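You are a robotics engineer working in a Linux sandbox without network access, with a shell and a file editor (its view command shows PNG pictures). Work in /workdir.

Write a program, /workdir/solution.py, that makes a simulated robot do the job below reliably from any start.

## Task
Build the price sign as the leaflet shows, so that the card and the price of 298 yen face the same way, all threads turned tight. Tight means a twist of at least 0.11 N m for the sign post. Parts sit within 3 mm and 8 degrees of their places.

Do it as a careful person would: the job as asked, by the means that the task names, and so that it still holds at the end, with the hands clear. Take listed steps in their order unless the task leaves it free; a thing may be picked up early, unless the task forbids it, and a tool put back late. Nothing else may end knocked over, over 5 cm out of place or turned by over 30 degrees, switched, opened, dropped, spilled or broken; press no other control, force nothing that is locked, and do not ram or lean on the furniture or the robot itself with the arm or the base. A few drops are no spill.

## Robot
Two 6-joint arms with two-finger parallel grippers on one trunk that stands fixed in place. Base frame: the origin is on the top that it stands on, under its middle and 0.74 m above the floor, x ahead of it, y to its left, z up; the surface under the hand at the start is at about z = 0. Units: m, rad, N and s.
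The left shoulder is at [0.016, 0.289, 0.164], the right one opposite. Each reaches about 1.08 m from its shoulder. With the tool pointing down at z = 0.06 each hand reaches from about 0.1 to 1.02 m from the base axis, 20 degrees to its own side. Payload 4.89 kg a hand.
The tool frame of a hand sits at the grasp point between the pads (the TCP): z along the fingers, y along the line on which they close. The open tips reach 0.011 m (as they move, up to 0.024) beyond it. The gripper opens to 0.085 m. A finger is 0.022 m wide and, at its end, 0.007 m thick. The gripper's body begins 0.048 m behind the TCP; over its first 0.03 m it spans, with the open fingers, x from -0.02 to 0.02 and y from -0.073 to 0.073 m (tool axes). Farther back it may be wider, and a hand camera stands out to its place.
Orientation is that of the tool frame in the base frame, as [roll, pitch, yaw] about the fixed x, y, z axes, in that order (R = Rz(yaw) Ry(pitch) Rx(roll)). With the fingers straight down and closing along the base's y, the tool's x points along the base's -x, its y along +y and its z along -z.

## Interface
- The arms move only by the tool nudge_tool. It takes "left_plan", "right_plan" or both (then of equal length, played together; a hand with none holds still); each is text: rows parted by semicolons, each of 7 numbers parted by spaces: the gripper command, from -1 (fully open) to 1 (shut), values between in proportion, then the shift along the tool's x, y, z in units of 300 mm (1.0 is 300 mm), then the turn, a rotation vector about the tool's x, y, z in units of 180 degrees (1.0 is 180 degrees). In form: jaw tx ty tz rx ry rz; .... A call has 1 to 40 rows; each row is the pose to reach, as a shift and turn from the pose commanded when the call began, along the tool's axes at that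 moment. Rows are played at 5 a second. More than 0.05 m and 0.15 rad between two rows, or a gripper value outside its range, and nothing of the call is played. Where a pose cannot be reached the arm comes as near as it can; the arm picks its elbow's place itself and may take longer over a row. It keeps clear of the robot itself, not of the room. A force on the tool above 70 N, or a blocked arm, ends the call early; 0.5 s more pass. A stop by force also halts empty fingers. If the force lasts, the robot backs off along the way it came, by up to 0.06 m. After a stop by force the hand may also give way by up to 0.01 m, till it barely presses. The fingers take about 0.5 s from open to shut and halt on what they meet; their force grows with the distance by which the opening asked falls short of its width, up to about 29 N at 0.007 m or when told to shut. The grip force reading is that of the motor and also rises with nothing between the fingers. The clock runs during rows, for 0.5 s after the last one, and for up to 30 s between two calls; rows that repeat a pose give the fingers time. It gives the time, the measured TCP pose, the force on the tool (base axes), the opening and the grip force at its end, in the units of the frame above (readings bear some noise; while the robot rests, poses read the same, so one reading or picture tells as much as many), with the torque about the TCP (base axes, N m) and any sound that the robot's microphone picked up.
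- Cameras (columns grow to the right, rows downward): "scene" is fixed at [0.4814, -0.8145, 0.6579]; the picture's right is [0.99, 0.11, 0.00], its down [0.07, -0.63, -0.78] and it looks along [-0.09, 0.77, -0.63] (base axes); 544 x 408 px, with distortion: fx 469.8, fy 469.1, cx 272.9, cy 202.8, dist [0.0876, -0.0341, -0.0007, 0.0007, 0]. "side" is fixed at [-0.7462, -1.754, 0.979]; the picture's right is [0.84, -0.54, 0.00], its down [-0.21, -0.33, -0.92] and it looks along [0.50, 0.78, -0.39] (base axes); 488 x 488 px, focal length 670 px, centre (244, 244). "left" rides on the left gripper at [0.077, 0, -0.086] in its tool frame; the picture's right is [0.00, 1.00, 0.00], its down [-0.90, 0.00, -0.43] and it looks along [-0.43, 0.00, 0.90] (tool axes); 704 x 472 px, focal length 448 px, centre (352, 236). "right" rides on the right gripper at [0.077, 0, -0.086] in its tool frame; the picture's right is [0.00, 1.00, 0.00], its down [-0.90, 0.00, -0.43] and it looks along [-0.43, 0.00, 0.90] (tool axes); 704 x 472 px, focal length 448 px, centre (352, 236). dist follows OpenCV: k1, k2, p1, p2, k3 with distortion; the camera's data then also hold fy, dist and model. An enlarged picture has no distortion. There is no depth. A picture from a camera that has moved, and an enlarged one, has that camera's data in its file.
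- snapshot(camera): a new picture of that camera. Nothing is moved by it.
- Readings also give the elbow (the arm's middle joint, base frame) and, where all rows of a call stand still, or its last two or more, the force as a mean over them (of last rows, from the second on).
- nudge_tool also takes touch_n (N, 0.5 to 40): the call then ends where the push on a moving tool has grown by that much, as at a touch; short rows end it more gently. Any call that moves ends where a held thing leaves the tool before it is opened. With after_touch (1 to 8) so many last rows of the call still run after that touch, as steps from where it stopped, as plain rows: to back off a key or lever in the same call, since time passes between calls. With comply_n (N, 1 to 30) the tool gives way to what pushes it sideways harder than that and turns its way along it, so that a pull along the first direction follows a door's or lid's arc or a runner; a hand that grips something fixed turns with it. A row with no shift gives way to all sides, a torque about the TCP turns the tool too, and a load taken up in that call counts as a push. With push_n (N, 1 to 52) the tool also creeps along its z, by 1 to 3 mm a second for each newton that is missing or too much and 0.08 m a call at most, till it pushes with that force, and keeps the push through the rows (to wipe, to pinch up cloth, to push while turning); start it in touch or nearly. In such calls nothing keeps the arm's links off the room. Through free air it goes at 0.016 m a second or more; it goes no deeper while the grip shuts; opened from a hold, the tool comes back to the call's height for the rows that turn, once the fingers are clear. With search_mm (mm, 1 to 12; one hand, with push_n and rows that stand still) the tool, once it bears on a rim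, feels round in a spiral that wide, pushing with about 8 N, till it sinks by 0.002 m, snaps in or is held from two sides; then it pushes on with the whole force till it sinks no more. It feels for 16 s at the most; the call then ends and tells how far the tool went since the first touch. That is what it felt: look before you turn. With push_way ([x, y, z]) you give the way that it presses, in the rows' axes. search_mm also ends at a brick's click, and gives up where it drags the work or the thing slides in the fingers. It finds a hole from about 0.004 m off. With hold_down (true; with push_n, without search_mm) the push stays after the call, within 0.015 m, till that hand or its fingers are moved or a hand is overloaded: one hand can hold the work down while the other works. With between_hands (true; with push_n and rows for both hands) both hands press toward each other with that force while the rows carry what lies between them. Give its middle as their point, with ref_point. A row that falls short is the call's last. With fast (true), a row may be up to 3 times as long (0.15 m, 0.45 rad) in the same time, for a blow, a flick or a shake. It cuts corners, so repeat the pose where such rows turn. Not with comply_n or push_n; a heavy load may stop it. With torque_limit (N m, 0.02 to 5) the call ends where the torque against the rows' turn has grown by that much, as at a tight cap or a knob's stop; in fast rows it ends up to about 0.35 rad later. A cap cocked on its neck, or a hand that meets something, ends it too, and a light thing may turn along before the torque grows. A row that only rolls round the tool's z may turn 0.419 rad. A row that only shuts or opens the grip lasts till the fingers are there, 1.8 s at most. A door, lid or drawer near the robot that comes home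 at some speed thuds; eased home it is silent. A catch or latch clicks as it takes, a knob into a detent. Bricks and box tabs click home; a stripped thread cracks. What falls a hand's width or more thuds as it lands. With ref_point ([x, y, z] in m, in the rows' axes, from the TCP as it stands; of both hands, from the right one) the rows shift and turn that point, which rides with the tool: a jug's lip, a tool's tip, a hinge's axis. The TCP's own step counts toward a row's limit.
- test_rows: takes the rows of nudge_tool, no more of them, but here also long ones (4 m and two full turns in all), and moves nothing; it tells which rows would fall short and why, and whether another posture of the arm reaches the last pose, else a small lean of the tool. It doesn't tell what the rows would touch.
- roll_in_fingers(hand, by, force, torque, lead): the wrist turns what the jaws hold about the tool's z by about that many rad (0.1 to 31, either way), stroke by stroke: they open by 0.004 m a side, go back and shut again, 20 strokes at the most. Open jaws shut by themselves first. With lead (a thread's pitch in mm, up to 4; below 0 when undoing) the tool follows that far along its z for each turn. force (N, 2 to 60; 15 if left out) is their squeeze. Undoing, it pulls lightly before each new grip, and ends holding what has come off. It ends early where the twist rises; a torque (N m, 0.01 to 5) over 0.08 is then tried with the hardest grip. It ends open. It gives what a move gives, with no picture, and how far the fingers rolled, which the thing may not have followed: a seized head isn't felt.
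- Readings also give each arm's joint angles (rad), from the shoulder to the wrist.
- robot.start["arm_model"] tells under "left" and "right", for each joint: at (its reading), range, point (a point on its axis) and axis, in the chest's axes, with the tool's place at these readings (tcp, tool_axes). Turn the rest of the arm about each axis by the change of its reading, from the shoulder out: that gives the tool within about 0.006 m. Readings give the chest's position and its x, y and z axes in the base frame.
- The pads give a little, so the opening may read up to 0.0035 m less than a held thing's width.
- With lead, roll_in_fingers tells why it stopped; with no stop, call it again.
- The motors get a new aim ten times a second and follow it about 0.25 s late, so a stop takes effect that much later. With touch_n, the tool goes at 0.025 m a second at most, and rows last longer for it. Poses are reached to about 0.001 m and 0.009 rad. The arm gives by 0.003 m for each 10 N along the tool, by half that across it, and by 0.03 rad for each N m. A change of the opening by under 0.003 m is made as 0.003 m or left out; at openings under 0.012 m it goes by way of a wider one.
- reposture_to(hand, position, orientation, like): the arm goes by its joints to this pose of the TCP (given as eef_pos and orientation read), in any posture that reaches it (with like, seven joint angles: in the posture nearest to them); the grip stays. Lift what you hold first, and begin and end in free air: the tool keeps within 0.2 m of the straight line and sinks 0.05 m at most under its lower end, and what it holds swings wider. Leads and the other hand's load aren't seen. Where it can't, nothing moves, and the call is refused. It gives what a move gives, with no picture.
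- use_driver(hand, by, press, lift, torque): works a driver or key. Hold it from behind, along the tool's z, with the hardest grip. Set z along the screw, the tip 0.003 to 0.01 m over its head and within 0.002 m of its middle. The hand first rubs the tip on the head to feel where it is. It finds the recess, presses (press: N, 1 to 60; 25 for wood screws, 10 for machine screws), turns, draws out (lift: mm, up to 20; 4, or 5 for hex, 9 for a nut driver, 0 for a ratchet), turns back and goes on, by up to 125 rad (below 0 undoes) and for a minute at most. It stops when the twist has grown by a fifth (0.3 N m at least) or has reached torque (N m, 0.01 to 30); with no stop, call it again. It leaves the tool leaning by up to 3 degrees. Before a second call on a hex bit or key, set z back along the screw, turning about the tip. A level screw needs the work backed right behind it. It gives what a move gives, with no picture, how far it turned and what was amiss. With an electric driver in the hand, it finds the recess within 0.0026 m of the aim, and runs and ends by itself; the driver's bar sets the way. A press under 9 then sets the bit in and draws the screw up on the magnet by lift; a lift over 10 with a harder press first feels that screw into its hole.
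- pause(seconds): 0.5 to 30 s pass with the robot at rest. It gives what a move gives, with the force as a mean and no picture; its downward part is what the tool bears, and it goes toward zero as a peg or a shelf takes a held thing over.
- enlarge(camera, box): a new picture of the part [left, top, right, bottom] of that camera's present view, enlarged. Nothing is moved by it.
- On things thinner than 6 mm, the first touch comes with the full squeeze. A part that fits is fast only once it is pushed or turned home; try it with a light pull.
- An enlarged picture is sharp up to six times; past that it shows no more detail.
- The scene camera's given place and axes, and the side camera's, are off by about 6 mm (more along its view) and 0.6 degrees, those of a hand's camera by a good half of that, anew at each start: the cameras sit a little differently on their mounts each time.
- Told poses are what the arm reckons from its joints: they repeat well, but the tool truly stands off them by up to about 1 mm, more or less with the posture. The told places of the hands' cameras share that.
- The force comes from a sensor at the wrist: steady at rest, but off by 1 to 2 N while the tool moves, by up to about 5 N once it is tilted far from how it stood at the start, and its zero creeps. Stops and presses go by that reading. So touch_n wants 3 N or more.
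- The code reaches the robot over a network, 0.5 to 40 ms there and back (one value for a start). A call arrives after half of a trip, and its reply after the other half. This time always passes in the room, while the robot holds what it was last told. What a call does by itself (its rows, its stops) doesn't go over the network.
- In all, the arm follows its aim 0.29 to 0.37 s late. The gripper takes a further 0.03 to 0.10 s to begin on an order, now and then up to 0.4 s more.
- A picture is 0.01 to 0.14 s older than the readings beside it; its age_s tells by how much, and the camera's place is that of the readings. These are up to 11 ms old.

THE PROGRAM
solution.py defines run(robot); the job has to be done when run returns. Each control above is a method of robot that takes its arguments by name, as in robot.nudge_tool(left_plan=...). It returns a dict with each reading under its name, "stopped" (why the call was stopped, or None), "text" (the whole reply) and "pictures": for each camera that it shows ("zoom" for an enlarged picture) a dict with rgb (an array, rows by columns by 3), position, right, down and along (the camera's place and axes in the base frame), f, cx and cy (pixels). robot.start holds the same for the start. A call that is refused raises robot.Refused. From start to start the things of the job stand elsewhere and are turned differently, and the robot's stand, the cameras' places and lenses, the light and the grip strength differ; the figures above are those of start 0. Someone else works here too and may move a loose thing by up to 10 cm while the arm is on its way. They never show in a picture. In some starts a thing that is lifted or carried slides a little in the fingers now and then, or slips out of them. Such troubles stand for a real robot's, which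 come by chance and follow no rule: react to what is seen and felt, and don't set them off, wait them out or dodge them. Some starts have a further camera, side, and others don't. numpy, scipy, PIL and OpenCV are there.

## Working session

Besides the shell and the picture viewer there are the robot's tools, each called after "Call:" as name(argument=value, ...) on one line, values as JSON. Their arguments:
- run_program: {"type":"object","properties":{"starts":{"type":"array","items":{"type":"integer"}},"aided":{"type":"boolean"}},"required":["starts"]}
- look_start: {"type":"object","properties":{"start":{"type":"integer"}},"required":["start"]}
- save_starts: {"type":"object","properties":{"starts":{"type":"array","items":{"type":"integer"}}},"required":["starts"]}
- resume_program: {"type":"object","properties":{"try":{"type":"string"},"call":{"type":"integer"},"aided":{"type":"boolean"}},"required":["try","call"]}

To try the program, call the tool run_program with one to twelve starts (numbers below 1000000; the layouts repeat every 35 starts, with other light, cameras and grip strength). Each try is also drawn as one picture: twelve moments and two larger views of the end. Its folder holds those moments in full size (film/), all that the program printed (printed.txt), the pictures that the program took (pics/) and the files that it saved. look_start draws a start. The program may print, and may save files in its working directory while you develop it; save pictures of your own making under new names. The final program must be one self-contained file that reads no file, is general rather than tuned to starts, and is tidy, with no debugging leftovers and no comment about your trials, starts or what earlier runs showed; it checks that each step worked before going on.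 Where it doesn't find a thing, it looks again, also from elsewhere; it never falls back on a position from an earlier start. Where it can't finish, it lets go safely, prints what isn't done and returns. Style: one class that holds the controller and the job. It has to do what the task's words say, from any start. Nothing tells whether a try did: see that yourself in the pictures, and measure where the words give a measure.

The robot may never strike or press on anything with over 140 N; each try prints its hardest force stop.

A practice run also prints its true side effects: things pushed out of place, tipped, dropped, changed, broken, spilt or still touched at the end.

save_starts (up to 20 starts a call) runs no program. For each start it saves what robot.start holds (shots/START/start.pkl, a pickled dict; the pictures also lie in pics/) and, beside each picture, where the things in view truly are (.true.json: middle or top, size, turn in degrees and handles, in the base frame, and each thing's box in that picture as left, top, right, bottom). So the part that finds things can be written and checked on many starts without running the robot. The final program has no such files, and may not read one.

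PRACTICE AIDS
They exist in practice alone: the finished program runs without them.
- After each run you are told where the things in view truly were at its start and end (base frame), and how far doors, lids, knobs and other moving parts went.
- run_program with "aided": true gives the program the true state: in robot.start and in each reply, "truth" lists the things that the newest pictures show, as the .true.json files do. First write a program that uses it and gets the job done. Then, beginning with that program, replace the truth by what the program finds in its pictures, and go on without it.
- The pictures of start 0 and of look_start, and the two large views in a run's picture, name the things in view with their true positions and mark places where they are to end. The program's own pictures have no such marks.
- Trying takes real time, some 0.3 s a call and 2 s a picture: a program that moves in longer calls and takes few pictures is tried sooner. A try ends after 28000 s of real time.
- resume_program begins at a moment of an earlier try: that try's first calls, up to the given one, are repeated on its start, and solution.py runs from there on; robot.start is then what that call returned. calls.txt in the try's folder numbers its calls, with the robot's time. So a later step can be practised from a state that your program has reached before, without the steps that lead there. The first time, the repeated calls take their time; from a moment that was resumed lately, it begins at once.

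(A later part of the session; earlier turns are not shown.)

```bash
cd /workdir/dev; cat p5_job.py
```

```text
    # ------------------------------------------------------------------ taking

    def look_at_part(self, hand, part):
        """Measures anew where the part stands; tells whether it is about where it was thought to be."""
        views, holder = [self.picture(hand)], part.holder
        if holder:
            fit = self.locate_on_table(views, holder.kind, holder.pose, 0.002, 0.004, holder)
            if fit.count > 40 and fit.share < 0.25:
                return False
            if fit.count > 40 and fit.share > 0.7:
                self.place(holder, fit.pose)
        if holder and part.kind in LEANING:
            fit = self.locate_seated(views, part, part.pose)
        else:
            fit = self.locate_on_table(views, part.kind, part.pose, 0.002, 0.005, part)
        is_seen = fit.share > (SURE if stands(part.pose) else 0.4)
        if is_seen:
            self.place(part, fit.pose)
        return is_seen

    def find_again(self, part, places):
        """Seeks a part that is lost; it may face any way now."""
        self.seek(part, self.empty_slots(part)[::2] if part.kind == "tile" else places + [part.home] * bool(part.home))
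        if part.kind in PRINTS:
            # What cannot be read where it lies is read once it has been set aside.
            with suppress(Trouble):
                self.read([part])

    def approach(self, part, target):
        """Brings a hand just over the part and looks at it on the way; begins anew if it is not there any more."""
        for _ in range(5):
            demands = [(1, 8, 0)] * (not stands(part.pose)) + [(2, 16, -0.02), (np.inf, 16, -0.02)]
            way = next(filter(None, (self.choose_grasp(part, target, *demand) for demand in demands)), None)
            if way is None:
                self.misses.clear()
                raise Trouble(f"no hand gets at the {part.name}")
            hand = way.hand
            self.misses.append(way.tool)
            self.make_way(hand, way.park)
            self.set_opening(hand, way.pinch.opening)
            self.travel(hand, self.stand_off(way.tool))
            if self.look_at_part(hand, part):
                grasp = part.pose @ inverse(way.grip)
                self.follow(hand, self.through([self.aim[hand], self.stand_off(grasp), shift(z=0.03) @ grasp], 0.03))
                if self.look_at_part(hand, part):
                    return way
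                self.go(hand, self.stand_off(grasp))
            self.find_again(part, [])
        raise Trouble(f"the {part.name} is never where it was seen")

    def take(self, part, target):
        """Lifts the part; tells with which hand, and whether that grip can mount it."""
        if part.kind == "card" and abs(part.pose[2, 1]) > 0.6:
            return self.scoop(part), False
        way = self.approach(part, target)
        hand, grasp = way.hand, part.pose @ inverse(way.grip)
        self.play(hand, self.line(self.aim[hand], grasp, 0.005) + [grasp], touch_n=8)
        if self.tool(hand)[2, 3] > grasp[2, 3] + 0.0025:
            raise Trouble(f"the fingers met something on their way to the {part.name}")
        self.move_fingers(hand, 0)
        self.held[hand], part.holder, part.pinch = part, None, way.pinch
        part.grip = self.squared(inverse(self.tool(hand)) @ part.pose, part)
        self.check_hold(hand)
        self.go(hand, shift(z=0.03) @ grasp, 0.012)
        self.check_hold(hand)
        self.misses.clear()
        return hand, way.direct

    @staticmethod
    def squared(grip, part):
        """The grip as the pads make it: the part midway between them and flush with them."""
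        frame = grip @ part.pinch.frame
        side = np.array([0, 1.0 if part.kind in ROUND_KINDS and part.pinch.frame[2, 2] > 0.5 else np.sign(frame[1, 1]), 0])
        axis = unit(frame[:3, 2] * [1, 0, 1])
        square = shift(frame[0, 3], 0, frame[2, 3])
        square[:3, :3] = np.c_[np.cross(side, axis), side, axis]
        return square @ inverse(part.pinch.frame)

    def has_hold(self, hand):
        return abs(self.opening(hand) - self.held[hand].pinch.width) < 0.003 + 0.02 * self.held[hand].pinch.width

    def check_hold(self, hand):
        if not self.has_hold(hand):
            raise Trouble(f"the {self.held[hand].name} is not between the fingers")

    def find_load(self, view, hand):
        """The best fit of a held part that may have slid down or swung between the pads, with the grip that it shows."""
        part, tool, is_own = self.held[hand], self.tool(hand), view.hand == hand
        frame, fits = part.pinch.frame, []
        may_swing = part.kind in (*RAILS, "post") or not is_own or not part.pinch.mounts
        freedom = 0.0002 if is_own and part.pinch.mounts else 0.003, 0.0004, 0.004, 0.004, 0.04 if may_swing else 0.002, 0.003
        guesses = [(drop, 0) for drop in np.arange(-0.005, 0.04, 0.005)] + [(0, 0.15 * k) for k in range(-6, 7) if k and may_swing]
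        for drop, swing in guesses:
            guess = shift(z=-drop) @ tool @ part.grip @ frame @ turn(y=swing) @ inverse(frame)
            fit = self.locate([view], part.kind, guess, freedom, 0.009 if swing else 0.0035, part, frame)
            fit.grip, fit.rating = self.squared(inverse(tool) @ fit.pose, part), fit.share - 2 * abs(drop) - 0.1 * abs(swing)
            fits.append(fit)
        return max(fits, key=lambda fit: fit.rating * (fit.count > 12))

    def look_at_load(self, view, hand):
        """Notes a slide or swing of the held part that its hand's own camera shows; tells whether that camera can tell."""
        part = self.held[hand]
        self.check_hold(hand)
        if part.kind == "card":
            return False
        fit, coarse = self.find_load(view, hand), 2 if part.kind in RAILS else 1
        change = inverse(part.grip) @ fit.grip
        if fit.share > SURE and (abs(change[2, 3]) > 0.0025 * coarse or np.linalg.norm(rotation_vector(change)) > 0.04 * coarse):
            part.grip, part.pose = fit.grip, fit.pose
        return fit.share > 0.65 and part.kind not in RAILS and part.pinch.mounts and abs(part.grip[2, 2]) > 0.85

    def second_look(self, hand, place, final):
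        """Measures the held part from the side with the other hand's camera, against what it is to go on."""
        part, other = self.held[hand], OTHER[hand]
        outline = self.corners(part.kind)
        points = np.vstack([moved(part.pose, outline[outline[:, 2] < 0.02] * 1.05),
                            moved(shift(z=place.entry + 0.001) @ final, outline[outline[:, 2] == 0])])
        options = [option for side in (1, -1) for option in self.vantages(other, points, side * self.aim[hand][:3, 1])]
        self.set_opening(other, FULL_OPENING)
        poses = next(filter(None, (self.way_to(other, option.tool) for option in sorted(options, key=lambda option: -option.rating)[:6])), None)
        if poses is None:
            return
        parked = self.aim[other]
        self.follow(other, poses)
        view = self.picture(other)
        fit = self.locate_with_load([view], place.holder, (0.002, 0.002, 0.001, 0, 0, 0.005), 0.004)
        if fit.share > 0.4:
            view.tool = place.holder.pose @ inverse(fit.pose) @ view.tool
        fit = self.find_load(view, hand)
        if fit.share > 0.5:
            part.grip, part.pose = fit.grip, fit.pose
        self.travel(other, parked)

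    # ------------------------------------------------------------------ picking up the card when it lies flat

    def scoop_way(self, card, pose):
        """How a finger gets under the top edge of the card at this pose and lifts it till the card lies on its pad; or None."""
        side, opening, ways = np.sign(pose[2, 1]), card.pinch.opening, []
        raised = pose @ turn(x=-side * max(SCOOP_SLOPE - np.arcsin(pose[2, 2]), 0))
        lift = shift(*moved(raised, [0, 0, 0.09]) - moved(pose, [0, 0, 0.09]) + 0.002 * UP)
        for hand, yaw, bearing in product(HANDS, (0, np.pi), PARKS[:2]):
            held = shift(z=0.09 - SCOOP_DEPTH) @ turn(z=yaw) @ DOWN @ shift(z=-self.tip_reach(opening))
            end = raised @ shift(y=side * (opening / 2 - 0.002)) @ held
            start = inverse(lift) @ end
            gap = min(self.work_gap(hand, tool, opening, self.park_pose(OTHER[hand], bearing), card) for tool in (start @ shift(z=-0.06), start, end))
            if gap > -0.004 and self.hand_shape(start, opening)[:, 2].min() > 0.005:
                ways.append(Record(hand=hand, park=bearing, start=start, end=end, grip=inverse(held),
                                   rating=min(gap, 0.003) + 0.0005 * (bearing - abs(self.arm_shape(hand, start).roll))))
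        return max(ways, key=lambda way: way.rating, default=None)

    def scoop(self, card):
        """Takes the lying card by its top edge, or by either long edge if its print is hidden; tells with which hand."""
        card.pinch = PINCHES["card"][0]
        for _ in range(3):
            if way := next(filter(None, (self.scoop_way(card, pose) for pose in self.readings(card))), None):
                break
            self.lay_on_rack(card)
            self.find_again(card, [])
        else:
            raise Trouble("no finger gets under the card")
        hand = way.hand
        self.make_way(hand, way.park)
        self.set_opening(hand, card.pinch.opening)
        self.travel(hand, way.start @ shift(z=-0.06))
        self.go(hand, way.start @ shift(z=-0.03), 0.01)
        if self.play(hand, self.line(self.aim[hand], way.start, 0.005) + [way.start], touch_n=8):
            raise Trouble("the fingers met something on their way under the card")
        self.go(hand, way.end, 0.005)
        self.move_fingers(hand, 0)
        self.held[hand], card.holder, card.grip = card, None, way.grip
        self.go(hand, shift(z=0.04) @ way.end, 0.012)
        self.check_hold(hand)
        return hand

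    def readings(self, card):
        """The poses that the card may have, for all that is known of its print."""
        return [card.pose] if card.is_read else [card.pose, self.upended(card)]

    def carry_plan(self, card):
        """Poses for the lying card's middle that bring it onto a rack with its top edge jutting out, and both tools in that frame."""
        face_up = card.pose[2, 1] < 0
        middle = shift(z=0.045) @ turn(z=np.pi * (not face_up)) @ inverse(ON_ITS_BACK)
        goals = [rack.pose @ flat(0, 0, 0.022, yaw) @ shift(along, SHAPES[rack.kind][0, 3 + (quarter + 1) % 2] - 0.012) @ turn(z=skew)
                 for rack in (self.the("card rack"), self.the("tile rack")) for quarter, yaw in enumerate(ROUND[::3])
                 for along in ((0,) if quarter % 2 else (0, -0.05, 0.05)) for skew in (0, 0.3, -0.3)]
        pairs = [(pose @ middle, goal) for pose in self.readings(card) for goal in goals]
        pairs.sort(key=lambda pair: apart(*pair) + 0.1 * abs(wrapped(heading(pair[0]) - heading(pair[1]))))
        outline = moved(inverse(middle), self.corners("card"))

        def has_room(pose, tools):
            return all(self.body_gap(hand, pose @ tools[hand], 0, pose @ tools[OTHER[hand]]) > -0.035 and self.room_gap(
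                np.vstack([self.hand_shape(pose @ tools[hand], 0), self.arm_shape(hand, pose @ tools[hand]).far]), card) > -0.003 for hand in HANDS)

        def is_clear(pose, gap):
            return self.room_gap(np.pad(moved(pose, outline), ((0, 0), (0, 1))), card) > gap
        for start, goal in pairs:
            if not is_clear(shift(z=0.004) @ goal, 0.003) or not self.scoop_way(card, goal @ inverse(middle)):
                continue
            for end, *yaws in product((1, -1), (1, -1), (1, -1)):
                tools = {hand: flat(x * 0.0916, 0, self.tip_reach(0) - 0.002, yaw * np.pi / 2) @ DOWN for hand, x, yaw in zip(HANDS, (end, -end), yaws)}
                if has_room(start, tools) and has_room(goal, tools):
                    for height in (0.06, 0.1, 0.2):
                        up, over = self.at_height(start, height), self.at_height(goal, height)
                        across = self.line(up, over, 0.03)
                        if all(has_room(pose, tools) and is_clear(pose, 0.015) for pose in across):
                            return [start, *self.line(start, up, 0.03), *across, *self.line(over, goal, 0.03)], tools
        raise Trouble("the two hands find no way to lift the card")

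    def lay_on_rack(self, card):
        """Lifts the lying card between the finger tips of both hands and lays it on a rack."""
        (start, *poses), tools = self.carry_plan(card)
        beside = {hand: start @ shift(np.sign(tool[0, 3]) * 0.005) @ tool for hand, tool in tools.items()}
        self.make_way("right", PARKS[0])
        for hand in ("right", "left"):
            self.set_opening(hand, 0)
            self.travel(hand, beside[hand] @ shift(z=-0.03))
        for hand in HANDS:
            if self.play(hand, self.line(self.aim[hand], beside[hand] @ shift(z=0.002), 0.003) + [beside[hand] @ shift(z=0.002)], touch_n=3):
                self.play(hand, [self.aim[hand] @ shift(z=-0.001)] * 2)
        rows = {}
        for hand in HANDS:
            rows |= self.plan(hand, [pose @ inverse(start) @ self.aim[hand] for pose in [start] * 6 + poses + poses[-1:]])
        reply = self.robot.nudge_tool(**rows, push_n=8, between_hands=True)
        for hand in HANDS:
            self.reading = reply
            self.aim[hand] = self.tool(hand)
        for hand in HANDS:
            outward = shift(*0.008 * unit((self.aim[hand] - self.aim[OTHER[hand]])[:3, 3])) @ self.aim[hand]
            self.follow(hand, self.through([self.aim[hand], outward], 0.004))
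        for hand in HANDS:
            self.go(hand, shift(z=0.06) @ self.aim[hand])
        card.pose = poses[-1] @ inverse(start) @ card.pose

    # ------------------------------------------------------------------ putting in place

    def lookout(self, hand, goal, entry):
        """The tool's pose for a look at the goal: over it, or beside it if the held part would hide it."""
        part = self.held[hand]
        over = shift(z=entry + 0.05) @ goal @ inverse(part.grip)
        if part.kind not in RAILS:
            return over
        ahead = unit(over[:3, 0] * [1, 1, 0])
        return max((shift(*0.04 * ahead + side * over[:3, 1] + 0.01 * UP) @ over for side in (0.09, -0.09)),
                   key=lambda tool: min(self.travel_gaps(hand, tool)[:2]))

    def find_holder(self, hand, holder, views):
        """Looks for a holder that does not show as it should: from either side with the same hand, then with the other."""
        start = self.aim[hand]
        for side in (0.08, -0.08):
            if poses := self.way_to(hand, shift(*side * start[:3, 1] + 0.06 * UP) @ start):
                self.follow(hand, poses)
                views.append(self.picture(hand))
            if self.track(views, holder):
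                return
        self.seek_holder(holder, views)
        self.make_way(hand, PARKS[0])

    def hover(self, hand, place, from_the_side):
        """Brings the held part over its place, wherever that is now, and measures both; gives the part's goal."""
        part, holder, is_found = self.held[hand], place.holder, False
        for _ in range(4):
            angle, gap = self.placing(hand, part, part, holder.pose @ place.seat, TURNS[part.kind])
            if gap < -0.004:
                raise Trouble(f"the {part.name} sits too far askew in the fingers")
            seat, grip = place.seat @ turn(z=angle), part.grip
            self.travel(hand, self.lookout(hand, holder.pose @ seat, place.entry))
            view = self.picture(hand)
            is_plain = self.look_at_load(view, hand)
            if not self.confirm([view], holder) and not is_found:
                self.find_holder(hand, holder, [view])
                is_found = True
                continue
            goal = holder.pose @ seat
            if part.kind == "flag":
                goal = self.on_card(view, goal)
            if from_the_side or not is_plain:
                self.go(hand, shift(z=place.entry + 0.04) @ goal @ inverse(part.grip) if part.kind in RAILS else self.aim[hand], 0.02)
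                self.second_look(hand, place, goal)
            if np.linalg.norm(rotation_vector(inverse(grip) @ part.grip)) < 0.06:
                return goal
        raise Trouble(f"the {part.name} does not get over its place")

    def on_card(self, view, goal):
        """The flag's goal moved onto the card's top edge, as the card leans in its slot."""
        card = self.the("card")
        fit = self.locate_seated([view], card, card.pose)
        edge = moved(inverse(goal) @ fit.pose @ turn(x=fit.lean), [0, 0, 0.09])
        return goal @ shift(y=edge[1] * (fit.share > 0.5))

    def height_over(self, hand, goal):
        return (self.tool(hand) @ self.held[hand].grip)[2, 3] - goal[2, 3]

    def lower(self, hand, goal, force):
        """Lowers the held part, slowly where it may meet something, till it bears; tells how far above the goal."""
        way, drops = self.height_over(hand, goal) + 0.007, [0.0]
        while drops[-1] < way:
            drops.append(drops[-1] + (0.005 if 0.008 < drops[-1] < way - 0.02 else 0.002))
        self.play(hand, [shift(z=-min(drop, way)) @ self.aim[hand] for drop in drops[1:] + [way]], touch_n=force)
        self.check_hold(hand)
        return self.height_over(hand, goal)

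    def feel_in(self, hand):
        """Pushes the held part down on the rim that it bears on and feels round for the opening."""
        self.play(hand, [self.aim[hand]] * 3, push_n=8, search_mm=4, push_way=(-UP @ self.aim[hand][:3, :3]).tolist())
        self.aim[hand] = self.tool(hand)
        self.check_hold(hand)

    def insert(self, hand, goal, entry):
        """Feels the held part into its seat; tells whether it bears there."""
        part = self.held[hand]
        least, most = BEARING.get(part.kind, (-0.005, 0.005))
        mouth = shift(z=entry + 0.006) @ goal @ inverse(part.grip)
        self.go(hand, shift(z=0.025) @ mouth, 0.02)
        if not self.play(hand, self.line(self.aim[hand], mouth, 0.005), touch_n=5):
            self.play(hand, [shift(*(mouth - self.tool(hand))[:3, 3]) @ self.aim[hand]] * 2)
            self.lower(hand, goal, 5)
        if self.height_over(hand, goal) > max(most, entry - 0.005):
            self.feel_in(hand)
        if self.height_over(hand, goal) > (most if part.kind == "post" else 0.002):
            self.lower(hand, goal, 10)
        if self.height_over(hand, goal) > most and part.kind not in RAILS:
            self.look_at_load(self.picture(hand), hand)
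        height = self.height_over(hand, goal)
        if not least < height < most:
            self.go(hand, shift(z=entry + 0.03 - height) @ self.aim[hand], 0.01)
        return least < height < most

    def put(self, hand, place):
        """Carries the held part to a place and puts it in by sight and touch; gives its pose there."""
        for attempt in range(3):
            goal = self.hover(hand, place, attempt > 0)
            if self.insert(hand, goal, place.entry):
                return goal
        raise Trouble(f"the {self.held[hand].name} does not go into its place")

    def let_go(self, hand, pose, holder=None):
        """Opens the fingers and draws back from the part, which stays at this pose on the holder or settles on the table."""
        part, self.held[hand] = self.held[hand], None
        part.holder = holder
        self.place(part, pose if holder else resting(part.kind, pose)[0])
        self.move_fingers(hand, min(part.pinch.width + 0.014, part.pinch.opening))
        self.draw_back(hand)

    def set_aside(self, hand, target):
        """Puts the held part in a slot or on the table, to take it anew."""
        part = self.held[hand]
        self.look_at_load(self.picture(hand), hand)
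        place = self.stopover(hand, target, 1) or self.stopover(hand, None, 1)
        if place is None:
            raise Trouble(f"there is no room to set the {part.name} down")
        if place.holder:
            part.home = place
            self.let_go(hand, self.put(hand, place), place.holder)
            if not part.is_read:
                self.read([part])
        else:
            self.travel(hand, shift(z=0.05) @ place.seat @ inverse(part.grip))
            self.look_at_load(self.picture(hand), hand)
            self.go(hand, shift(z=0.03) @ place.seat @ inverse(part.grip), 0.02)
            self.lower(hand, resting(part.kind, place.seat)[0], 4)
            self.let_go(hand, place.seat)
            if part.kind in (*RAILS, "card") and not (stands(part.pose) and part.is_read):
                self.find_again(part, [])

    def put_down(self, hand):
        """Lowers the held part onto the table just as it sits in the fingers, or else onto what is under it, and lets go."""
        part = self.held[hand]
        goal, = resting(part.kind, turn(*rotation_vector(part.pose)))
        goal[:2, 3] = part.pose[:2, 3]
        for place in islice(self.free_spots(hand, part, resting(part.kind, turn(*rotation_vector(DOWN @ part.grip)))), 40):
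            if poses := self.way_to(hand, shift(z=0.05) @ place.seat @ inverse(part.grip)):
                self.follow(hand, poses)
                goal = place.seat
                break
        self.lower(hand, shift(z=-0.01) @ goal, 4)
        self.let_go(hand, part.pose)

    # ------------------------------------------------------------------ screwing a post on

    def run_down(self, hand):
        """Rolls the post's rod between the fingers till its thread is snug."""
        for _ in range(4):
            reply = self.robot.roll_in_fingers(hand=hand, by=12.0, force=20, torque=0.09, lead=1.25)
            self.reading = reply
            self.aim[hand] = self.tool(hand)
            self.set_opening(hand, self.opening(hand))
            if reply["stopped"]:
                return
        raise Trouble("the post's thread does not take")

    def sleeve_grip(self, post):
        """The hand, its park for the other arm and its pose on the post's thick sleeve that leave most room to turn."""
        def rating(option):
            hand, bearing, tool = option
            poses = [self.about(post, -angle) @ tool @ shift(z=-back) for angle in (0, 0.3, 0.6) for back in (0, 0.03, 0.07)]
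            gap = min(self.work_gap(hand, pose, 0.045, self.park_pose(OTHER[hand], bearing), post) for pose in poses)
            return min(gap, 0.012) + 0.002 * (hand == self.busy) + 0.001 * bearing - 0.003 * np.abs(rotation_vector(inverse(tool) @ self.aim[hand])[2])
        centre = shift(*post.pose[:3, 3] + 0.026 * UP)
        tools = [centre @ turn(z=yaw) @ turn(y=-0.66) @ DOWN @ shift(0.004, 0, -PINCH_DEPTH) for yaw in np.arange(24) * np.pi / 12]
        return max(product(HANDS, PARKS[:2], tools), key=rating)

    @staticmethod
    def about(post, angle):
        return shift(*post.pose[:3, 3]) @ turn(z=angle) @ shift(*-post.pose[:3, 3])

    def twist(self, hand, post):
        """The torque that the post puts on the hand, about the post's axis."""
        lever = self.tool(hand)[:3, 3] - post.pose[:3, 3]
        return self.reading[hand + "_torque"][2] + np.cross(lever, self.force(hand))[2]

    def mean_twist(self, hand, post, count):
        twists = [self.twist(hand, post)]
        for _ in range(count - 1):
            self.reading = self.robot.pause(seconds=0.5)
            twists.append(self.twist(hand, post))
        return np.mean(twists)

    def tighten(self, post):
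        """Turns the post by its sleeve, which gives the fingers more hold than the rod, to the firm end of its thread."""
        for stroke in range(4):
            hand, bearing, tool = self.sleeve_grip(post)
            self.make_way(hand, bearing)
            self.set_opening(hand, 0.045)
            self.travel(hand, tool @ shift(z=-0.07))
            self.go(hand, tool @ shift(z=-0.03), 0.02)
            fit = self.locate_with_load([self.picture(hand)], self.sign, (0.002, 0.002, 0, 0, 0, 0.02), 0.005)
            if fit.share < 0.35 or apart(fit.pose @ post.seat, post.pose) > 0.004:
                raise Trouble("the foot is not where it was")
            if self.play(hand, self.line(self.aim[hand], tool, 0.005) + [tool], touch_n=8):
                raise Trouble("the fingers met something on their way to the post's sleeve")
            zero, twists = self.mean_twist(hand, post, 6), [0.0]
            self.move_fingers(hand, 0)
            for angle in np.linspace(0.033, 0.6, 18):
                self.play(hand, [self.about(post, -angle) @ tool] * 3)
                twists.append(self.mean_twist(hand, post, 2) - zero)
                if min(twists[-2:]) > FIRM:
                    break
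            self.move_fingers(hand, 0.045)
            self.go(hand, self.aim[hand] @ shift(z=-0.07), 0.02)
            if min(twists[-2:]) > FIRM or stroke and np.mean(twists[-6:]) > TIGHT:
                return
        raise Trouble("the post does not get tight")

    # ------------------------------------------------------------------ the job

    def is_home(self, part, place):
        off = inverse(place.seat) @ part.seat if part.holder is place.holder else shift(1)
        return np.abs(off[:3, 3]).max() < 0.003 and off[2, 2] > np.cos(0.1) and (part.kind not in LEANING or off[0, 0] > 0)

    def check_seat(self, hand, part):
        """Looks whether the part that was let go still sits where it was put."""
        fit = self.locate_seated([self.picture(hand)], part, part.pose)
        if fit.share < 0.4 or np.abs((fit.pose - part.pose)[:3, 3]).max() > 0.003:
            raise Trouble(f"the {part.name} did not stay in its place")

    def straighten(self, hand, tool):
        """The card has play in its slot: pinches the flag at the tool's pose, over the slot, till the card stands upright."""
        card = self.the("card")
        for _ in range(3):
            fit = self.locate_seated([self.picture(hand)], card, card.pose)
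            if fit.share < 0.5 or abs(fit.lean) < 0.02:
                return
            self.set_opening(hand, 0.03)
            self.go(hand, tool @ shift(z=-0.05))
            self.go(hand, tool, 0.01)
            for opening in (0, 0.008, 0.026):
                self.move_fingers(hand, opening)
            self.go(hand, tool @ shift(z=-0.06), 0.02)

    def try_mounting(self, part, target):
        for _ in range(6):
            hand, direct = self.take(part, target)
            if direct and part.is_read:
                break
            self.set_aside(hand, target)
        else:
            raise Trouble(f"no grip on the {part.name} suits its place")
        goal = self.put(hand, target)
        if part.kind == "post":
            self.run_down(hand)
        if part.kind == "flag":
            lean = shift(*(self.pose_of(target) - goal)[:3, 3])
            goal = lean @ goal
            self.go(hand, lean @ self.aim[hand], 0.002)
        tool = self.aim[hand]
        self.let_go(hand, goal, self.sign)
        self.check_seat(hand, part)
        if part.kind == "flag":
            self.straighten(hand, tool)

    def still_holds(self, hand):
        """Tells whether the hand has its part yet; opens the fingers if it has lost it."""
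        part = self.held[hand]
        if part:
            self.play(hand, [self.aim[hand]] * 3)
            if not self.has_hold(hand):
                self.held[hand], part.pose = None, self.at_height(part.pose, 0)
                self.move_fingers(hand, part.pinch.opening)
        return bool(self.held[hand])

    def free_hands(self, target=None):
        """After a mishap: puts down what is still held and draws the hands back."""
        for hand in HANDS:
            with suppress(*self.mishaps):
                if self.still_holds(hand):
                    self.set_aside(hand, target)
            if self.still_holds(hand):
                self.put_down(hand)
            if self.aim[hand][2, 3] < 0.25:
                self.draw_back(hand)

    def mount(self, name, x, height, entry):
        """One step of the leaflet, tried anew after each mishap."""
        seat = shift(x, 0, height)
        target = Record(holder=self.sign, seat=seat, entry=entry)
        loose = [thing for thing in self.things if thing.name == name and thing.holder is not self.sign]
        part = min(loose, key=lambda thing: apart(thing.pose, self.sign.pose @ seat))
        deadline = self.reading["clock"] + PATIENCE
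        for attempt in range(10):
            try:
                if attempt:
                    self.free_hands(target)
                    self.find_again(part, [target])
                if not self.is_home(part, target):
                    self.try_mounting(part, target)
                return self.tighten(part) if name == "post" else None
            except self.mishaps as mishap:
                print(f"{name}: {mishap}")
            if self.reading["clock"] > deadline:
                break
        raise Trouble(f"the {name} could not be mounted")

    def build(self):
        """Does the leaflet's steps in their order, as far as they succeed, and leaves the hands empty and clear."""
        steps = list(STEPS)
        try:
            self.survey()
            while steps:
                self.mount(*steps[0])
                steps.pop(0)
        except self.mishaps as mishap:
            print(f"Giving up: {mishap}.")
            with suppress(*self.mishaps):
                self.free_hands()
        for hand in HANDS:
            with suppress(*self.mishaps):
                self.park(hand)
        print("Not done: " + ", ".join(name for name, *_ in steps) + "." if steps else "The sign is built.")
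```

```bash
cd /workdir/dev; cat p1_head.py p1_parts.py p2_init.py p2_arm.py; cat x_log.py
```

```text
"""Builds the price sign of the leaflet with two arms and their hand cameras.

Poses are 4 x 4 matrices. A part's frame has its origin in the middle of its underside, z up, x along its
length (the way its print is read) and its printed face toward -y. The sign's frame is that of its foot.
"""
from contextlib import contextmanager, suppress
from itertools import chain, islice, product

import cv2
import numpy as np
from scipy.ndimage import gaussian_filter1d, map_coordinates
from scipy.optimize import linear_sum_assignment
from scipy.spatial.transform import Rotation

HANDS = ("left", "right")
OTHER = {"left": "right", "right": "left"}
MIRROR = {"left": np.array([1.0, -1.0, 1.0]), "right": np.ones(3)}
UP = np.array([0.0, 0.0, 1.0])
DOWN = np.diag([-1.0, 1.0, -1.0, 1.0])
FULL_OPENING = 0.0852
FINGER_BEADS = 14

# The right arm; the left one is its mirror image.
ARM_BASE = np.array([0.06, -0.42, 0.164])
UPPER_ARM, FOREARM, WRIST_LINK, WRIST_OFFSET, HAND_LENGTH = 0.425, 0.392, 0.1, 0.134, 0.242


class Record:
    """A plain bundle of named values."""

    def __init__(self, **values):
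        vars(self).update(values)


class Trouble(Exception):
    """A step did not work out."""


def shift(x=0.0, y=0.0, z=0.0):
    pose = np.eye(4)
    pose[:3, 3] = x, y, z
    return pose


def turn(x=0.0, y=0.0, z=0.0):
    pose = np.eye(4)
    pose[:3, :3] = Rotation.from_rotvec([x, y, z]).as_matrix()
    return pose


def flat(x, y, z=0.0, yaw=0.0):
    return shift(x, y, z) @ turn(z=yaw)


def moved(pose, points):
    return np.asarray(points) @ pose[:3, :3].T + pose[:3, 3]


def inverse(pose):
    return np.linalg.inv(pose)


def rotation_vector(pose):
    return Rotation.from_matrix(pose[:3, :3]).as_rotvec()


def heading(pose):
    return np.arctan2(pose[1, 0], pose[0, 0])


def wrapped(angle, period=2 * np.pi):
    return (angle + period / 2) % period - period / 2


def apart(a, b):
    """Level distance between the origins of two poses."""
    return np.hypot(*(a[:2, 3] - b[:2, 3]))


def stands(pose):
    return pose[2, 2] > 0.95


def unit(v):
    return v / np.maximum(np.linalg.norm(v, axis=-1, keepdims=True), 1e-12)


def beads(a, b, radius, count):
    """Spheres (x, y, z, radius) on the line from a to b."""
    centres = np.linspace(a, b, count)
    return np.c_[centres, np.full(count, radius)]


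def box(length, width, bottom, top, x=0.0, y=0.0):
    """A solid: its middle, its half sizes and whether it is round."""
    return x, y, (bottom + top) / 2, length / 2, width / 2, (top - bottom) / 2, 0


def drum(diameter, bottom, top, x=0.0):
    return x, 0, (bottom + top) / 2, diameter / 2, diameter / 2, (top - bottom) / 2, 1


CAMERA_TILT = 0.4447
CAMERA = shift(0.077, 0, -0.086) @ turn(y=-CAMERA_TILT) @ turn(z=np.pi / 2)
FOCAL_LENGTH, PICTURE_SIZE = 448.0, np.array([704, 472])
TRUNK = np.vstack([beads([0, 0, 0.01], [0, 0, 0.04], 0.047, 2), beads([-0.1, 0, 0.09], [0.04, 0, 0.09], 0.035, 5),
                   beads([0.02, 0, 0.1], [-0.22, 0, 0.8], 0.028, 22)])

STUDS = (-0.105, 0.105)
RAIL = [box(0.21, 0.017, 0, 0.022), *(drum(0.025, 0, 0.022, x) for x in STUDS)]
SHAPES = {kind: np.array(solids) for kind, solids in {
    "foot": [box(0.26, 0.09, 0, 0.01), *(drum(0.008, 0.01, 0.021, x) for x in STUDS)],
    "post": [drum(0.022, 0, 0.04), drum(0.01, 0.04, 0.151)],
    "black rail": RAIL,
    "red rail": RAIL,
    "tile": [box(0.036, 0.005, 0, 0.056)],
    "tube": [drum(0.022, 0, 0.052)],
    "cap": [drum(0.022, 0, 0.026)],
    "card": [box(0.17, 0.004, 0, 0.09)],
    "flag": [box(0.04, 0.018, 0, 0.016), box(0.058, 0.004, 0.016, 0.065)],
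    "peg block": [box(0.15, 0.06, 0, 0.012)],
    "tile rack": [box(0.26, 0.044, 0, 0.02)],
    "card rack": [box(0.2, 0.06, 0, 0.02)],
    "leaflet": [box(0.42, 0.19 - y, 0, 0.023 + y * 1.45, y=0.095 + y / 2) for y in np.arange(12) * 0.0152],
}.items()}

ROUND = np.arange(12) * np.pi / 6
ROUND_KINDS = ("post", "tube", "cap")
RAILS = ("black rail", "red rail")
LEANING = ("tile", "card")
# The turns about the upright after which a part looks the same.
TURNS = {**dict.fromkeys(ROUND_KINDS, ROUND), **dict.fromkeys((*RAILS, "flag"), (0, np.pi)), **dict.fromkeys(LEANING, (0,))}


def pinch(height, width, opening, places=(0,), frame=np.eye(4), mounts=True):
    """A way to hold a part: a frame in it whose y the fingers close along, the places along its x (the best first),
    the part's width there, the opening to come with, and whether the part can be mounted like that."""
    return Record(frame=shift(z=height) @ frame, width=width, opening=opening, places=places, mounts=mounts)


ENDWISE, EDGEWISE = turn(x=np.pi / 2), turn(z=np.pi / 2)
# A part that stands is taken by its first pinch.
PINCHES = {
    "post": [pinch(0.119, 0.01, 0.032), pinch(0.026, 0.022, 0.042, mounts=False),
             *(pinch(height, 0.01, 0.022, mounts=False) for height in (0.058, 0.082))],
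    **dict.fromkeys(RAILS, [pinch(0.016, 0.017, 0.036, (0, -0.04, 0.04, -0.07, 0.07)),
                            pinch(0.011, 0.022, 0.034, (0, -0.04, 0.04, -0.07, 0.07), ENDWISE, mounts=False)]),
    "tile": [pinch(0.037, 0.005, 0.022), pinch(0.019, 0.005, 0.022, mounts=False), pinch(0.028, 0.056, 0.068, frame=ENDWISE, mounts=False),
             *(pinch(height, 0.036, 0.046, frame=EDGEWISE, mounts=False) for height in (0.043, 0.028, 0.013))],
    "tube": [pinch(0.033, 0.022, 0.042), pinch(0.026, 0.052, 0.068, frame=ENDWISE, mounts=False)],
    "cap": [pinch(0.0155, 0.022, 0.042), pinch(0.013, 0.026, 0.042, frame=ENDWISE, mounts=False)],
    "card": [pinch(0.062, 0.004, 0.026), pinch(0.024, 0.004, 0.026, mounts=False)],
    "flag": [pinch(0.037, 0.004, 0.026, (0, -0.012, 0.012)), pinch(0.0416, 0.058, 0.072, frame=EDGEWISE, mounts=False)],
}
SLOTS = (-0.063, -0.021, 0.021, 0.063)
RACK_SLOTS = (-0.1, -0.05, 0, 0.05, 0.1)
PEGS = (-0.04, 0.04)
# The leaflet's steps: the part, its seat along and above the foot, and how far it slides in.
STEPS = [*(("post", x, 0.01, 0.011) for x in STUDS),
         ("black rail", 0, 0.05, 0.111),
         *((f"tile {mark}", x, 0.056, 0.016) for mark, x in zip(("2", "9", "8", "yen"), SLOTS)),
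         *(("tube", x, 0.072, 0.089) for x in STUDS),
         ("red rail", 0, 0.124, 0.037),
         *(("cap", x, 0.146, 0.015) for x in STUDS),
         ("card", 0, 0.13, 0.016),
         ("flag", 0, 0.208, 0.012)]
# How far over its seat a part may bear and count as put in; a post first meets its thread.
BEARING = {"post": (0.0018, 0.007), **dict.fromkeys(RAILS, (-0.005, 0.01))}
# Twists on a post: with a margin over what counts as tight, and at the firm end of its thread.
TIGHT, FIRM = 0.135, 0.24
# The seconds after which a step is not tried anew.
PATIENCE = 1000
PINCH_DEPTH = 0.012
# The slope of a finger that goes under the lying card, and how far it goes.
SCOOP_SLOPE, SCOOP_DEPTH = np.radians(35), 0.02
TILTS = np.radians([0, 12, -12, 24, -24, 36, -36, 45, -45, 54, -54, 63, -63])
ALL_TILTS = np.radians(np.arange(-180, 180, 9))
PARKS = (-0.9, -1.5, -2.2)
LEVELS = (0.15, 0.2, 0.25, 0.3, 0.35, 0.42)


class SignBuilder:
    def __init__(self, robot):
        self.robot, self.reading = robot, robot.start
        self.mishaps = Trouble, robot.Refused
        self.aim = {hand: self.tool(hand) for hand in HANDS}
        self.jaw = dict.fromkeys(HANDS, -1.0)
        self.held = dict.fromkeys(HANDS)
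        self.busy = "right"
        self.things, self.sign, self.misses = [], None, []
        self.headroom = 0.29
        self.mounts = dict.fromkeys(HANDS, CAMERA)
        self.greys = dict.fromkeys(HANDS, np.full(3, 140.0))

    # ------------------------------------------------------------------ the robot's body

    @staticmethod
    def arm_shape(hand, tool):
        """The arm with its tool at this pose: spheres for its links and the wrist's roll; None if out of reach."""
        mirror = MIRROR[hand]
        along, across = tool[:3, 2] * mirror, tool[:3, 0] * mirror
        wrist = tool[:3, 3] * mirror - HAND_LENGTH * along
        span = np.hypot(*(wrist - ARM_BASE)[:2])
        if span < WRIST_OFFSET + 0.03:
            return None
        pan = np.arctan2(*(wrist - ARM_BASE)[1::-1]) - np.arcsin(WRIST_OFFSET / span)
        out, side = np.array([np.cos(pan), np.sin(pan), 0]), np.array([-np.sin(pan), np.cos(pan), 0])
        link = unit(np.cross(along, side))
        knuckle = wrist - WRIST_LINK * link
        u, v = (knuckle - ARM_BASE) @ out, (knuckle - ARM_BASE)[2]
        cosine = (u * u + v * v - UPPER_ARM ** 2 - FOREARM ** 2) / (2 * UPPER_ARM * FOREARM)
        if not -0.95 < cosine < 0.97 or abs(along @ side) > 0.9:
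            return None
        bend = np.arccos(cosine)
        lift = np.arctan2(u, v) - np.arctan2(FOREARM * np.sin(bend), UPPER_ARM + FOREARM * cosine)
        if lift < -1.55 or abs(pan) > 2.8:
            return None
        elbow = ARM_BASE + UPPER_ARM * (np.sin(lift) * out + np.cos(lift) * UP)
        near = np.vstack([beads(ARM_BASE * [1, 1, 0.1], ARM_BASE * [1, 1, 0.2], 0.08, 1),
                          beads(ARM_BASE * [1, 1, 0.45], ARM_BASE * [1, 1, 1.12], 0.06, 4),
                          beads(ARM_BASE + 0.04 * side, ARM_BASE + 0.158 * side, 0.06, 5),
                          beads(ARM_BASE + 0.138 * side, elbow + 0.138 * side, 0.052, 12)])
        middle = np.vstack([beads(elbow + 0.02 * side, elbow + 0.147 * side, 0.056, 4),
                            beads(elbow + 0.007 * side, knuckle - 0.127 * side, 0.04, 11)])
        far = np.vstack([beads(knuckle - 0.147 * side, knuckle, 0.042, 5),
                         beads(knuckle - 0.02 * link, wrist, 0.042, 4),
                         beads(wrist - 0.02 * along, wrist + 0.1 * along, 0.042, 4)])
        for spheres in (near, middle, far):
            spheres[:, :3] *= mirror
        roll = np.arctan2(np.cross(-link, across) @ along, -link @ across)
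        return Record(near=near, middle=middle, far=far, roll=roll, pan=pan)

    @staticmethod
    def tip_reach(opening):
        """How far the finger tips stand out beyond the TCP; they swing on links."""
        sine = 0.635 - (FULL_OPENING - opening) / 2 / 0.05715
        return 0.011 + 0.05715 * (np.sqrt(1 - sine ** 2) - 0.7725)

    def hand_shape(self, tool, opening):
        """Spheres for the fingers, the gripper's body and the camera."""
        half, tip = opening / 2, self.tip_reach(opening)
        pads = [(x, half + 0.0035, tip - depth, 0.005) for x in (-0.006, 0, 0.006) for depth in (0.005, 0.014)]
        pads += [(0, half + 0.006, tip - 0.026, 0.011)]
        links = [(0, half + 0.012, tip - 0.046, 0.015), (0, half * 0.75 + 0.025, tip - 0.062, 0.016),
                 (0, half * 0.3 + 0.04, -0.08, 0.02)]
        spheres = np.array([(x, side * y, z, r) for x, y, z, r in pads + links for side in (-1, 1)]
                           + [(0, 0, -0.068, 0.022), (0, 0, -0.095, 0.03), (0, 0, -0.13, 0.04),
                              (0.082, 0, -0.1, 0.019), (0.055, 0, -0.113, 0.014), (-0.043, 0, -0.103, 0.024)])
        spheres[:, :3] = moved(tool, spheres[:, :3])
        return spheres

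    @staticmethod
    def gap_between(a, b):
        distances = np.linalg.norm(a[:, None, :3] - b[None, :, :3], axis=2)
        return (distances - a[:, None, 3] - b[None, :, 3]).min()

    def body_gap(self, hand, tool, opening, other_tool=None):
        """The room to spare between this arm and itself, the trunk and the other arm."""
        arm = self.arm_shape(hand, tool)
        if arm is None or abs(arm.roll) > 2.95:
            return -1.0
        gripper = self.hand_shape(tool, opening)
        moving = np.vstack([arm.near[9:], arm.middle, arm.far, gripper])
        gaps = [self.gap_between(np.vstack([arm.far, gripper]), arm.near) - 0.033,
                self.gap_between(gripper[-3:], arm.middle) - 0.01,
                self.gap_between(moving, TRUNK) - 0.01]
        other_tool = self.aim[OTHER[hand]] if other_tool is None else other_tool
        other = self.arm_shape(OTHER[hand], other_tool)
        if other is not None:
            spheres = [other.near, other.middle, other.far, self.hand_shape(other_tool, FULL_OPENING)]
            gaps.append(self.gap_between(moving, np.vstack(spheres)) - 0.05)
        return min(gaps)

    # ------------------------------------------------------------------ moving

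    def tool(self, hand):
        """The measured pose of the tool."""
        pose = shift(*self.reading[hand + "_eef_pos"])
        pose[:3, :3] = Rotation.from_euler("xyz", self.reading[hand + "_orientation"]).as_matrix()
        return pose

    def opening(self, hand):
        return self.reading[hand + "_grip_width"]

    def force(self, hand):
        return np.array(self.reading[hand + "_ft_force"])

    def keep_reading(self, hand, reply):
        """Takes a reply over and keeps the commanded pose within one step of the controller from the measured one."""
        self.reading = reply
        tool, aim = self.tool(hand), self.aim[hand]
        slack = 0.0 if reply["stopped"] else 1.0
        offset = np.clip(aim[:3, 3] - tool[:3, 3], -0.0008 * slack, 0.0008 * slack)
        twist = np.clip(rotation_vector(inverse(tool) @ aim), -0.006 * slack, 0.006 * slack)
        self.aim[hand] = shift(*offset) @ tool @ turn(*twist)
        if self.held[hand]:
            self.held[hand].pose = tool @ self.held[hand].grip

    def plan(self, hand, poses):
        """The poses as rows for the controller, under the name that it takes them by."""
        back = inverse(self.aim[hand])
        rows = [[self.jaw[hand], *(back @ pose)[:3, 3] / 0.3, *rotation_vector(back @ pose) / np.pi] for pose in poses]
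        return {hand + "_plan": "; ".join(" ".join(f"{value:.6f}" for value in row) for row in rows)}

    def play(self, hand, poses, **options):
        """Moves the tool through the poses, a row each, and tells why it stopped, if it did."""
        for first in range(0, len(poses), 40):
            chunk = poses[first:first + 40]
            reply = self.robot.nudge_tool(**self.plan(hand, chunk), **options)
            self.aim[hand] = chunk[-1]
            if first + 40 >= len(poses) or reply["stopped"]:
                self.keep_reading(hand, reply)
                return reply["stopped"]

    def set_opening(self, hand, opening):
        """Chooses the opening that the next rows ask for."""
        self.jaw[hand] = float(np.clip(1 - 2 * opening / FULL_OPENING, -1, 1))

    def move_fingers(self, hand, opening):
        self.set_opening(hand, opening)
        self.play(hand, [self.aim[hand]] * 2)

    @staticmethod
    def line(start, goal, step=0.045, spin=None, pivot=None):
        """Poses from start to goal: straight, or round the pivot; spin is the turn about the upright."""
        if spin is None:
            spin = rotation_vector(goal @ inverse(start))[2]
        rest = rotation_vector(inverse(start) @ turn(z=-spin) @ goal)
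        a, b = start[:3, 3], goal[:3, 3]
        length = np.linalg.norm(b - a)
        if pivot is not None:
            from_pivot, to_pivot = complex(*(a - pivot)[:2]), complex(*(b - pivot)[:2])
            sweep = np.log(to_pivot / from_pivot)
            length = np.hypot(abs(sweep) * max(abs(from_pivot), abs(to_pivot)), b[2] - a[2])
        count = int(np.ceil(max(length / step, (abs(spin) + np.linalg.norm(rest)) / 0.135, 1)))
        shares = np.arange(1, count + 1) / count
        if count > 1:
            shares = np.r_[0.4 / count, shares[:-1], 1 - 0.4 / count, 1]
        poses = []
        for share in shares:
            pose = turn(z=spin * share) @ start @ turn(*rest * share)
            pose[:3, 3] = a + (b - a) * share
            if pivot is not None:
                point = from_pivot * np.exp(sweep * share)
                pose[:2, 3] = pivot[:2] + [point.real, point.imag]
            poses.append(pose)
        return poses

    @staticmethod
    def at_height(pose, height):
        return shift(z=height - pose[2, 3]) @ pose

    def follow(self, hand, poses):
        """Moves through free air and settles at the last pose."""
        goal = poses[-1]
        for _ in range(3):
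            stopped = self.play(hand, poses + [goal])
            miss = np.linalg.norm((self.tool(hand) - goal)[:3, 3])
            if stopped or miss > 0.03:
                break
            if miss < 0.002:
                return
            poses = self.line(self.aim[hand], goal)
        raise Trouble(f"the {hand} arm did not get there ({stopped or 'out of reach'})")

    def go(self, hand, goal, step=0.045):
        self.follow(hand, self.line(self.aim[hand], goal, step))

    def draw_back(self, hand):
        """Backs the empty hand out along its fingers, or as much upward as it takes to keep clear."""
        start = self.aim[hand]
        goals = [shift(*0.06 * unit(share * UP - (1 - share) * start[:3, 2])) @ start for share in (0, 0.35, 0.7, 1)]
        goal = max(goals, key=lambda goal: min(*self.travel_gaps(hand, goal)[:2], 0))
        self.play(hand, self.line(start, goal, 0.02) + [goal])

import pickle, traceback, time
NAMES = {'sign foot': 'foot', 'sign post': 'post', 'black price rail': 'black rail', 'red card rail': 'red rail', 'two tile': 'tile 2', 'nine tile': 'tile 9', 'eight tile': 'tile 8', 'five tile': 'tile 5',
         'yen tile': 'tile yen', 'spacer tube': 'tube', 'red end cap': 'cap', 'croquette card': 'card', 'orange offer flag': 'flag', 'peg block': 'peg block', 'tile rack': 'tile rack', 'card rack': 'card rack', 'price sign leaflet': 'leaflet'}
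def true_thing(t):
    name = NAMES.get(t['name'])
    if name is None: return None
    pose = flat(*t['centre'][:2], t['foot_top_z'][0], np.radians(t['yaw']))
    if name == 'leaflet': pose = pose @ shift(y=-0.0965)
    return Record(name=name, kind='tile' if name.startswith('tile ') and name != 'tile rack' else name, pose=pose, seat=None, holder=None, grip=None, tilt=t['tilt'], centre=np.array(t['centre']))
def mm(v): return '[' + ' '.join('%.1f' % (a * 1000) for a in np.ravel(v)) + ']'
class Spy:
    def __init__(s, robot): s.r = robot; s.start = robot.start; s.truth = []; s.n = 0; s.Refused = robot.Refused
    def __getattr__(s, name):
        def call(**k):
            out = getattr(s.r, name)(**k); s.n += 1
            if name in ('snapshot', 'enlarge'): s.truth = out.get('truth') or []
            s.last = out
            return out
        return call
class Logged(SignBuilder):
    def __init__(self, robot):
        super().__init__(Spy(robot)); self.n = 0; self.logf = open('log.txt', 'w'); self.tag = 'survey'
    def log(self, *a): print('%.0f c%d v%d' % (self.reading['clock'], self.robot.n, self.n - 1), *a, file=self.logf, flush=True)
    def true(self, kind, pose): return min([t for t in map(true_thing, self.robot.truth) if t and t.kind == kind], key=lambda t: np.linalg.norm((t.pose - pose)[:3, 3]), default=None)
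    def err(self, kind, pose):
        t = self.true(kind, pose)
        return '' if t is None else 'true-est %s tilt %s' % (mm(pose[:3, :3].T @ (t.centre - moved(pose, [0, 0, self.corners(kind)[:, 2].max() / 2]))), t.tilt)
    def picture(self, hand, window=None):
        v = super().picture(hand, window); name = 'v%03d_%s' % (self.n, self.tag.replace(' ', '')); self.n += 1
        cv2.imwrite(name + '.png', v.rgb[:, :, ::-1].astype(np.uint8))
        strip = lambda t: {k: (vars(x) if k == 'pinch' and x else getattr(x, 'name', 1) if isinstance(x, Record) else x) for k, x in vars(t).items() if k != 'first'}
        pickle.dump(dict(hand=hand, tool=v.tool, f=v.f, cx=v.centre[0] + .5, cy=v.centre[1] + .5, opening=self.opening(hand), other_opening=self.opening(OTHER[hand]), aims={h: self.tool(h) for h in HANDS},
            things=[strip(t) for t in self.things], held=self.held[self.busy] and strip(self.held[self.busy]), busy=self.busy, truth=self.robot.truth, mounts=self.mounts, greys=self.greys), open(name + '.pkl', 'wb'))
        return v
    def tagged(self, tag, f, *a):
        old, self.tag = self.tag, tag
        try: return f(*a)
        finally: self.tag = old
    def fit(self, *a, **k):
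        self.last = super().fit(*a, **k); self.fits.append(self.last); return self.last
    fits = []
    def shares(self):
        s = ' '.join('%.2f/%d' % (f.share, f.count) for f in self.fits[-3:]); self.fits = []; return s
    def search(self, views, kind, *a):
        out = super().search(views, kind, *a); self.shares()
        not self.sign and (not out or out[0].share < 0.75 - 0.25 * (kind == 'leaflet')) and self.log('  search', kind, len(views), [('%.2f/%.2f' % (f.score, f.share), f.pose[:2, 3].round(3).tolist()) for f in out[:2]]); return out
    def read(self, parts):
        self.tagged('read', super().read, parts); self.log('read', self.shares(), [round(float(p.print.mean()), 2) if hasattr(p, 'print') else 'up %.2f' % p.pose[2, 2] for p in parts])
    def seek(self, thing, places=()):
        self.log('SEEK', thing.name); was = thing.pose
        self.tagged(thing.name + '_seek', super().seek, thing, places); self.shares()
        self.log('SOUGHT', thing.name, was[:3, 3].round(3), '->', thing.pose[:3, 3].round(3), 'up %.2f' % thing.pose[2, 2], 'on', thing.holder and thing.holder.name, self.err(thing.kind, thing.pose))
    def sightings(self, views, thing, *a):
        t = time.process_time(); out = list(super().sightings(views, thing, *a)); self.fits = []
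        self.log('  sight', len(views), '%.0fs' % (time.process_time() - t), [('%.2f/%d' % (f.rating, f.count), f.pose[:3, 3].round(3).tolist(), round(f.pose[2, 2], 2)) for f in sorted(out, key=lambda f: -f.rating * (f.count > 25))[:1]]); return out
    def straighten(self, h, tool):
        self.tagged('straight', super().straighten, h, tool); self.log('  STRAIGHT', self.shares(), self.err('card', self.the('card').pose))
    def look_at_part(self, h, part):
        was = part.pose; self.fits = []; ok = self.tagged(part.name + '_look', super().look_at_part, h, part)
        self.log('  look', 'ok' if ok else 'NOTSEEN', self.shares(), mm((inverse(was) @ part.pose)[:2, 3]), self.err(part.kind, part.pose)); return ok
    def take(self, part, target): return self.tagged(part.name + '_first', super().take, part, target)
    def put(self, h, place): return self.tagged(self.held[h].name + '_held', super().put, h, place)
    def find_load(self, view, h):
        part = self.held[h]; f = super().find_load(view, h); c = inverse(part.grip) @ f.grip; self.fits = []
        self.log('  load' if view.hand == h else '  side', '%.2f/%d' % (f.share, f.count), mm(c[[0, 2], 3]), '%.1fdeg' % np.degrees(rotation_vector(c)[1]), self.err(part.kind, self.tool(h) @ f.grip)); return f
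    def second_look(self, h, place, final):
        n = self.n; self.tagged(self.held[h].name + '_side', super().second_look, h, place, final)
        if n == self.n: self.log('  NO SIDE VIEW')
    def feel_in(self, h):
        t = self.tool(h); super().feel_in(h); self.log('  FELT', mm((self.tool(h) - t)[:3, 3]), str(self.reading['stopped'])[29:90])
    def insert(self, h, goal, entry):
        ok = super().insert(h, goal, entry)
        if not ok: self.log('  INSERT FAILED')
        return ok
    def confirm(self, views, holder):
        was = holder.pose; ok = super().confirm(views, holder); f = self.last; self.fits = []
        self.log('  confirm', holder.name, 'ok' if ok else 'NO', '%.2f/%d w%.2f' % (f.share, f.count, f.worst), 'doubt', mm(f.doubt[:2]), mm((inverse(was) @ f.pose)[:2, 3]), self.err(holder.kind, f.pose)); return ok
    def seek_holder(self, holder, views):
        self.log('SEEKHOLDER', holder.name); self.tagged('holder', super().seek_holder, holder, views)
    def choose_grasp(self, part, goal, stops, tries, least):
        way = super().choose_grasp(part, goal, stops, tries, least)
        way and tries > 3 and self.log('grasp', part.name, way.hand, 'tilt %.0f' % np.degrees(np.arccos(-way.grip[2, 2].clip(-1, 1))), 'w%.0f lean %.0f' % (way.pinch.width * 1000, np.degrees(np.arccos(-way.tool[2, 2].clip(-1, 1)))), 'gap %.3f' % way.gap, 'direct' if way.direct else 'ASIDE'); return way
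    def play(self, hand, poses, **options):
        stopped = super().play(hand, poses, **options)
        if stopped and 'as much as was asked' not in stopped and 'search_mm' not in options: self.log('  STOP', stopped[:110])
        sound = {k: v for k, v in self.reading.items() if 'sound' in k or 'heard' in k or 'mic' in k}
        if sound: self.log('  SOUND', sound)
        return stopped
    def lower(self, h, goal, force):
        left = super().lower(h, goal, force); self.log('  lowered', force, 'left %.1f' % (left * 1000), '' if self.reading['stopped'] else 'NOSTOP'); return left
    def mean_twist(self, h, post, count):
        t = super().mean_twist(h, post, count); self.tw.append(t); return t
    def tighten(self, post):
        self.tw = []
        try: self.tagged('tight', super().tighten, post)
        finally: self.log('  tight', self.busy, ' '.join('%.2f' % (t - self.tw[0]) for t in self.tw[1:][-6:]))
    def locate_with_load(self, *a):
        f = super().locate_with_load(*a)
        if self.tag == 'tight': self.log('  footcheck %.2f/%d' % (f.share, f.count), mm((inverse(a[1].pose) @ f.pose)[:2, 3]))
        return f
    def run_down(self, h):
        z = self.tool(h)[2, 3]; super().run_down(h); self.log('  rundown', mm(self.tool(h)[2, 3] - z), self.reading['stopped'][:60])
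    def check_seat(self, h, part):
        self.fits = []
        try: self.tagged(part.name + '_after', super().check_seat, h, part)
        finally: f = self.last; self.log('  SEAT', part.name, self.shares(), mm((inverse(part.pose) @ f.pose)[:3, 3]), self.err(part.kind, part.pose))
    def put_down(self, h): self.log('  PUTDOWN'); super().put_down(h)
def run(robot):
    b = Logged(robot); show = print
    globals()['print'] = lambda *a, **k: show(*a, **k) if k else b.log('TROUBLE' if 'is built' not in a[0] else 'BUILT', *a)
    try: b.build(); b.log('DONE cpu %.0f' % time.process_time())
    except Exception:
        b.log('FAIL', traceback.format_exc().splitlines()[-1], [l.split(', in ')[-1] + l.split('line')[1].split(',')[0] for l in traceback.format_exc().splitlines() if ', in ' in l])
        robot.pause(seconds=1); b.tag = 'fail'; b.picture(b.busy)
```

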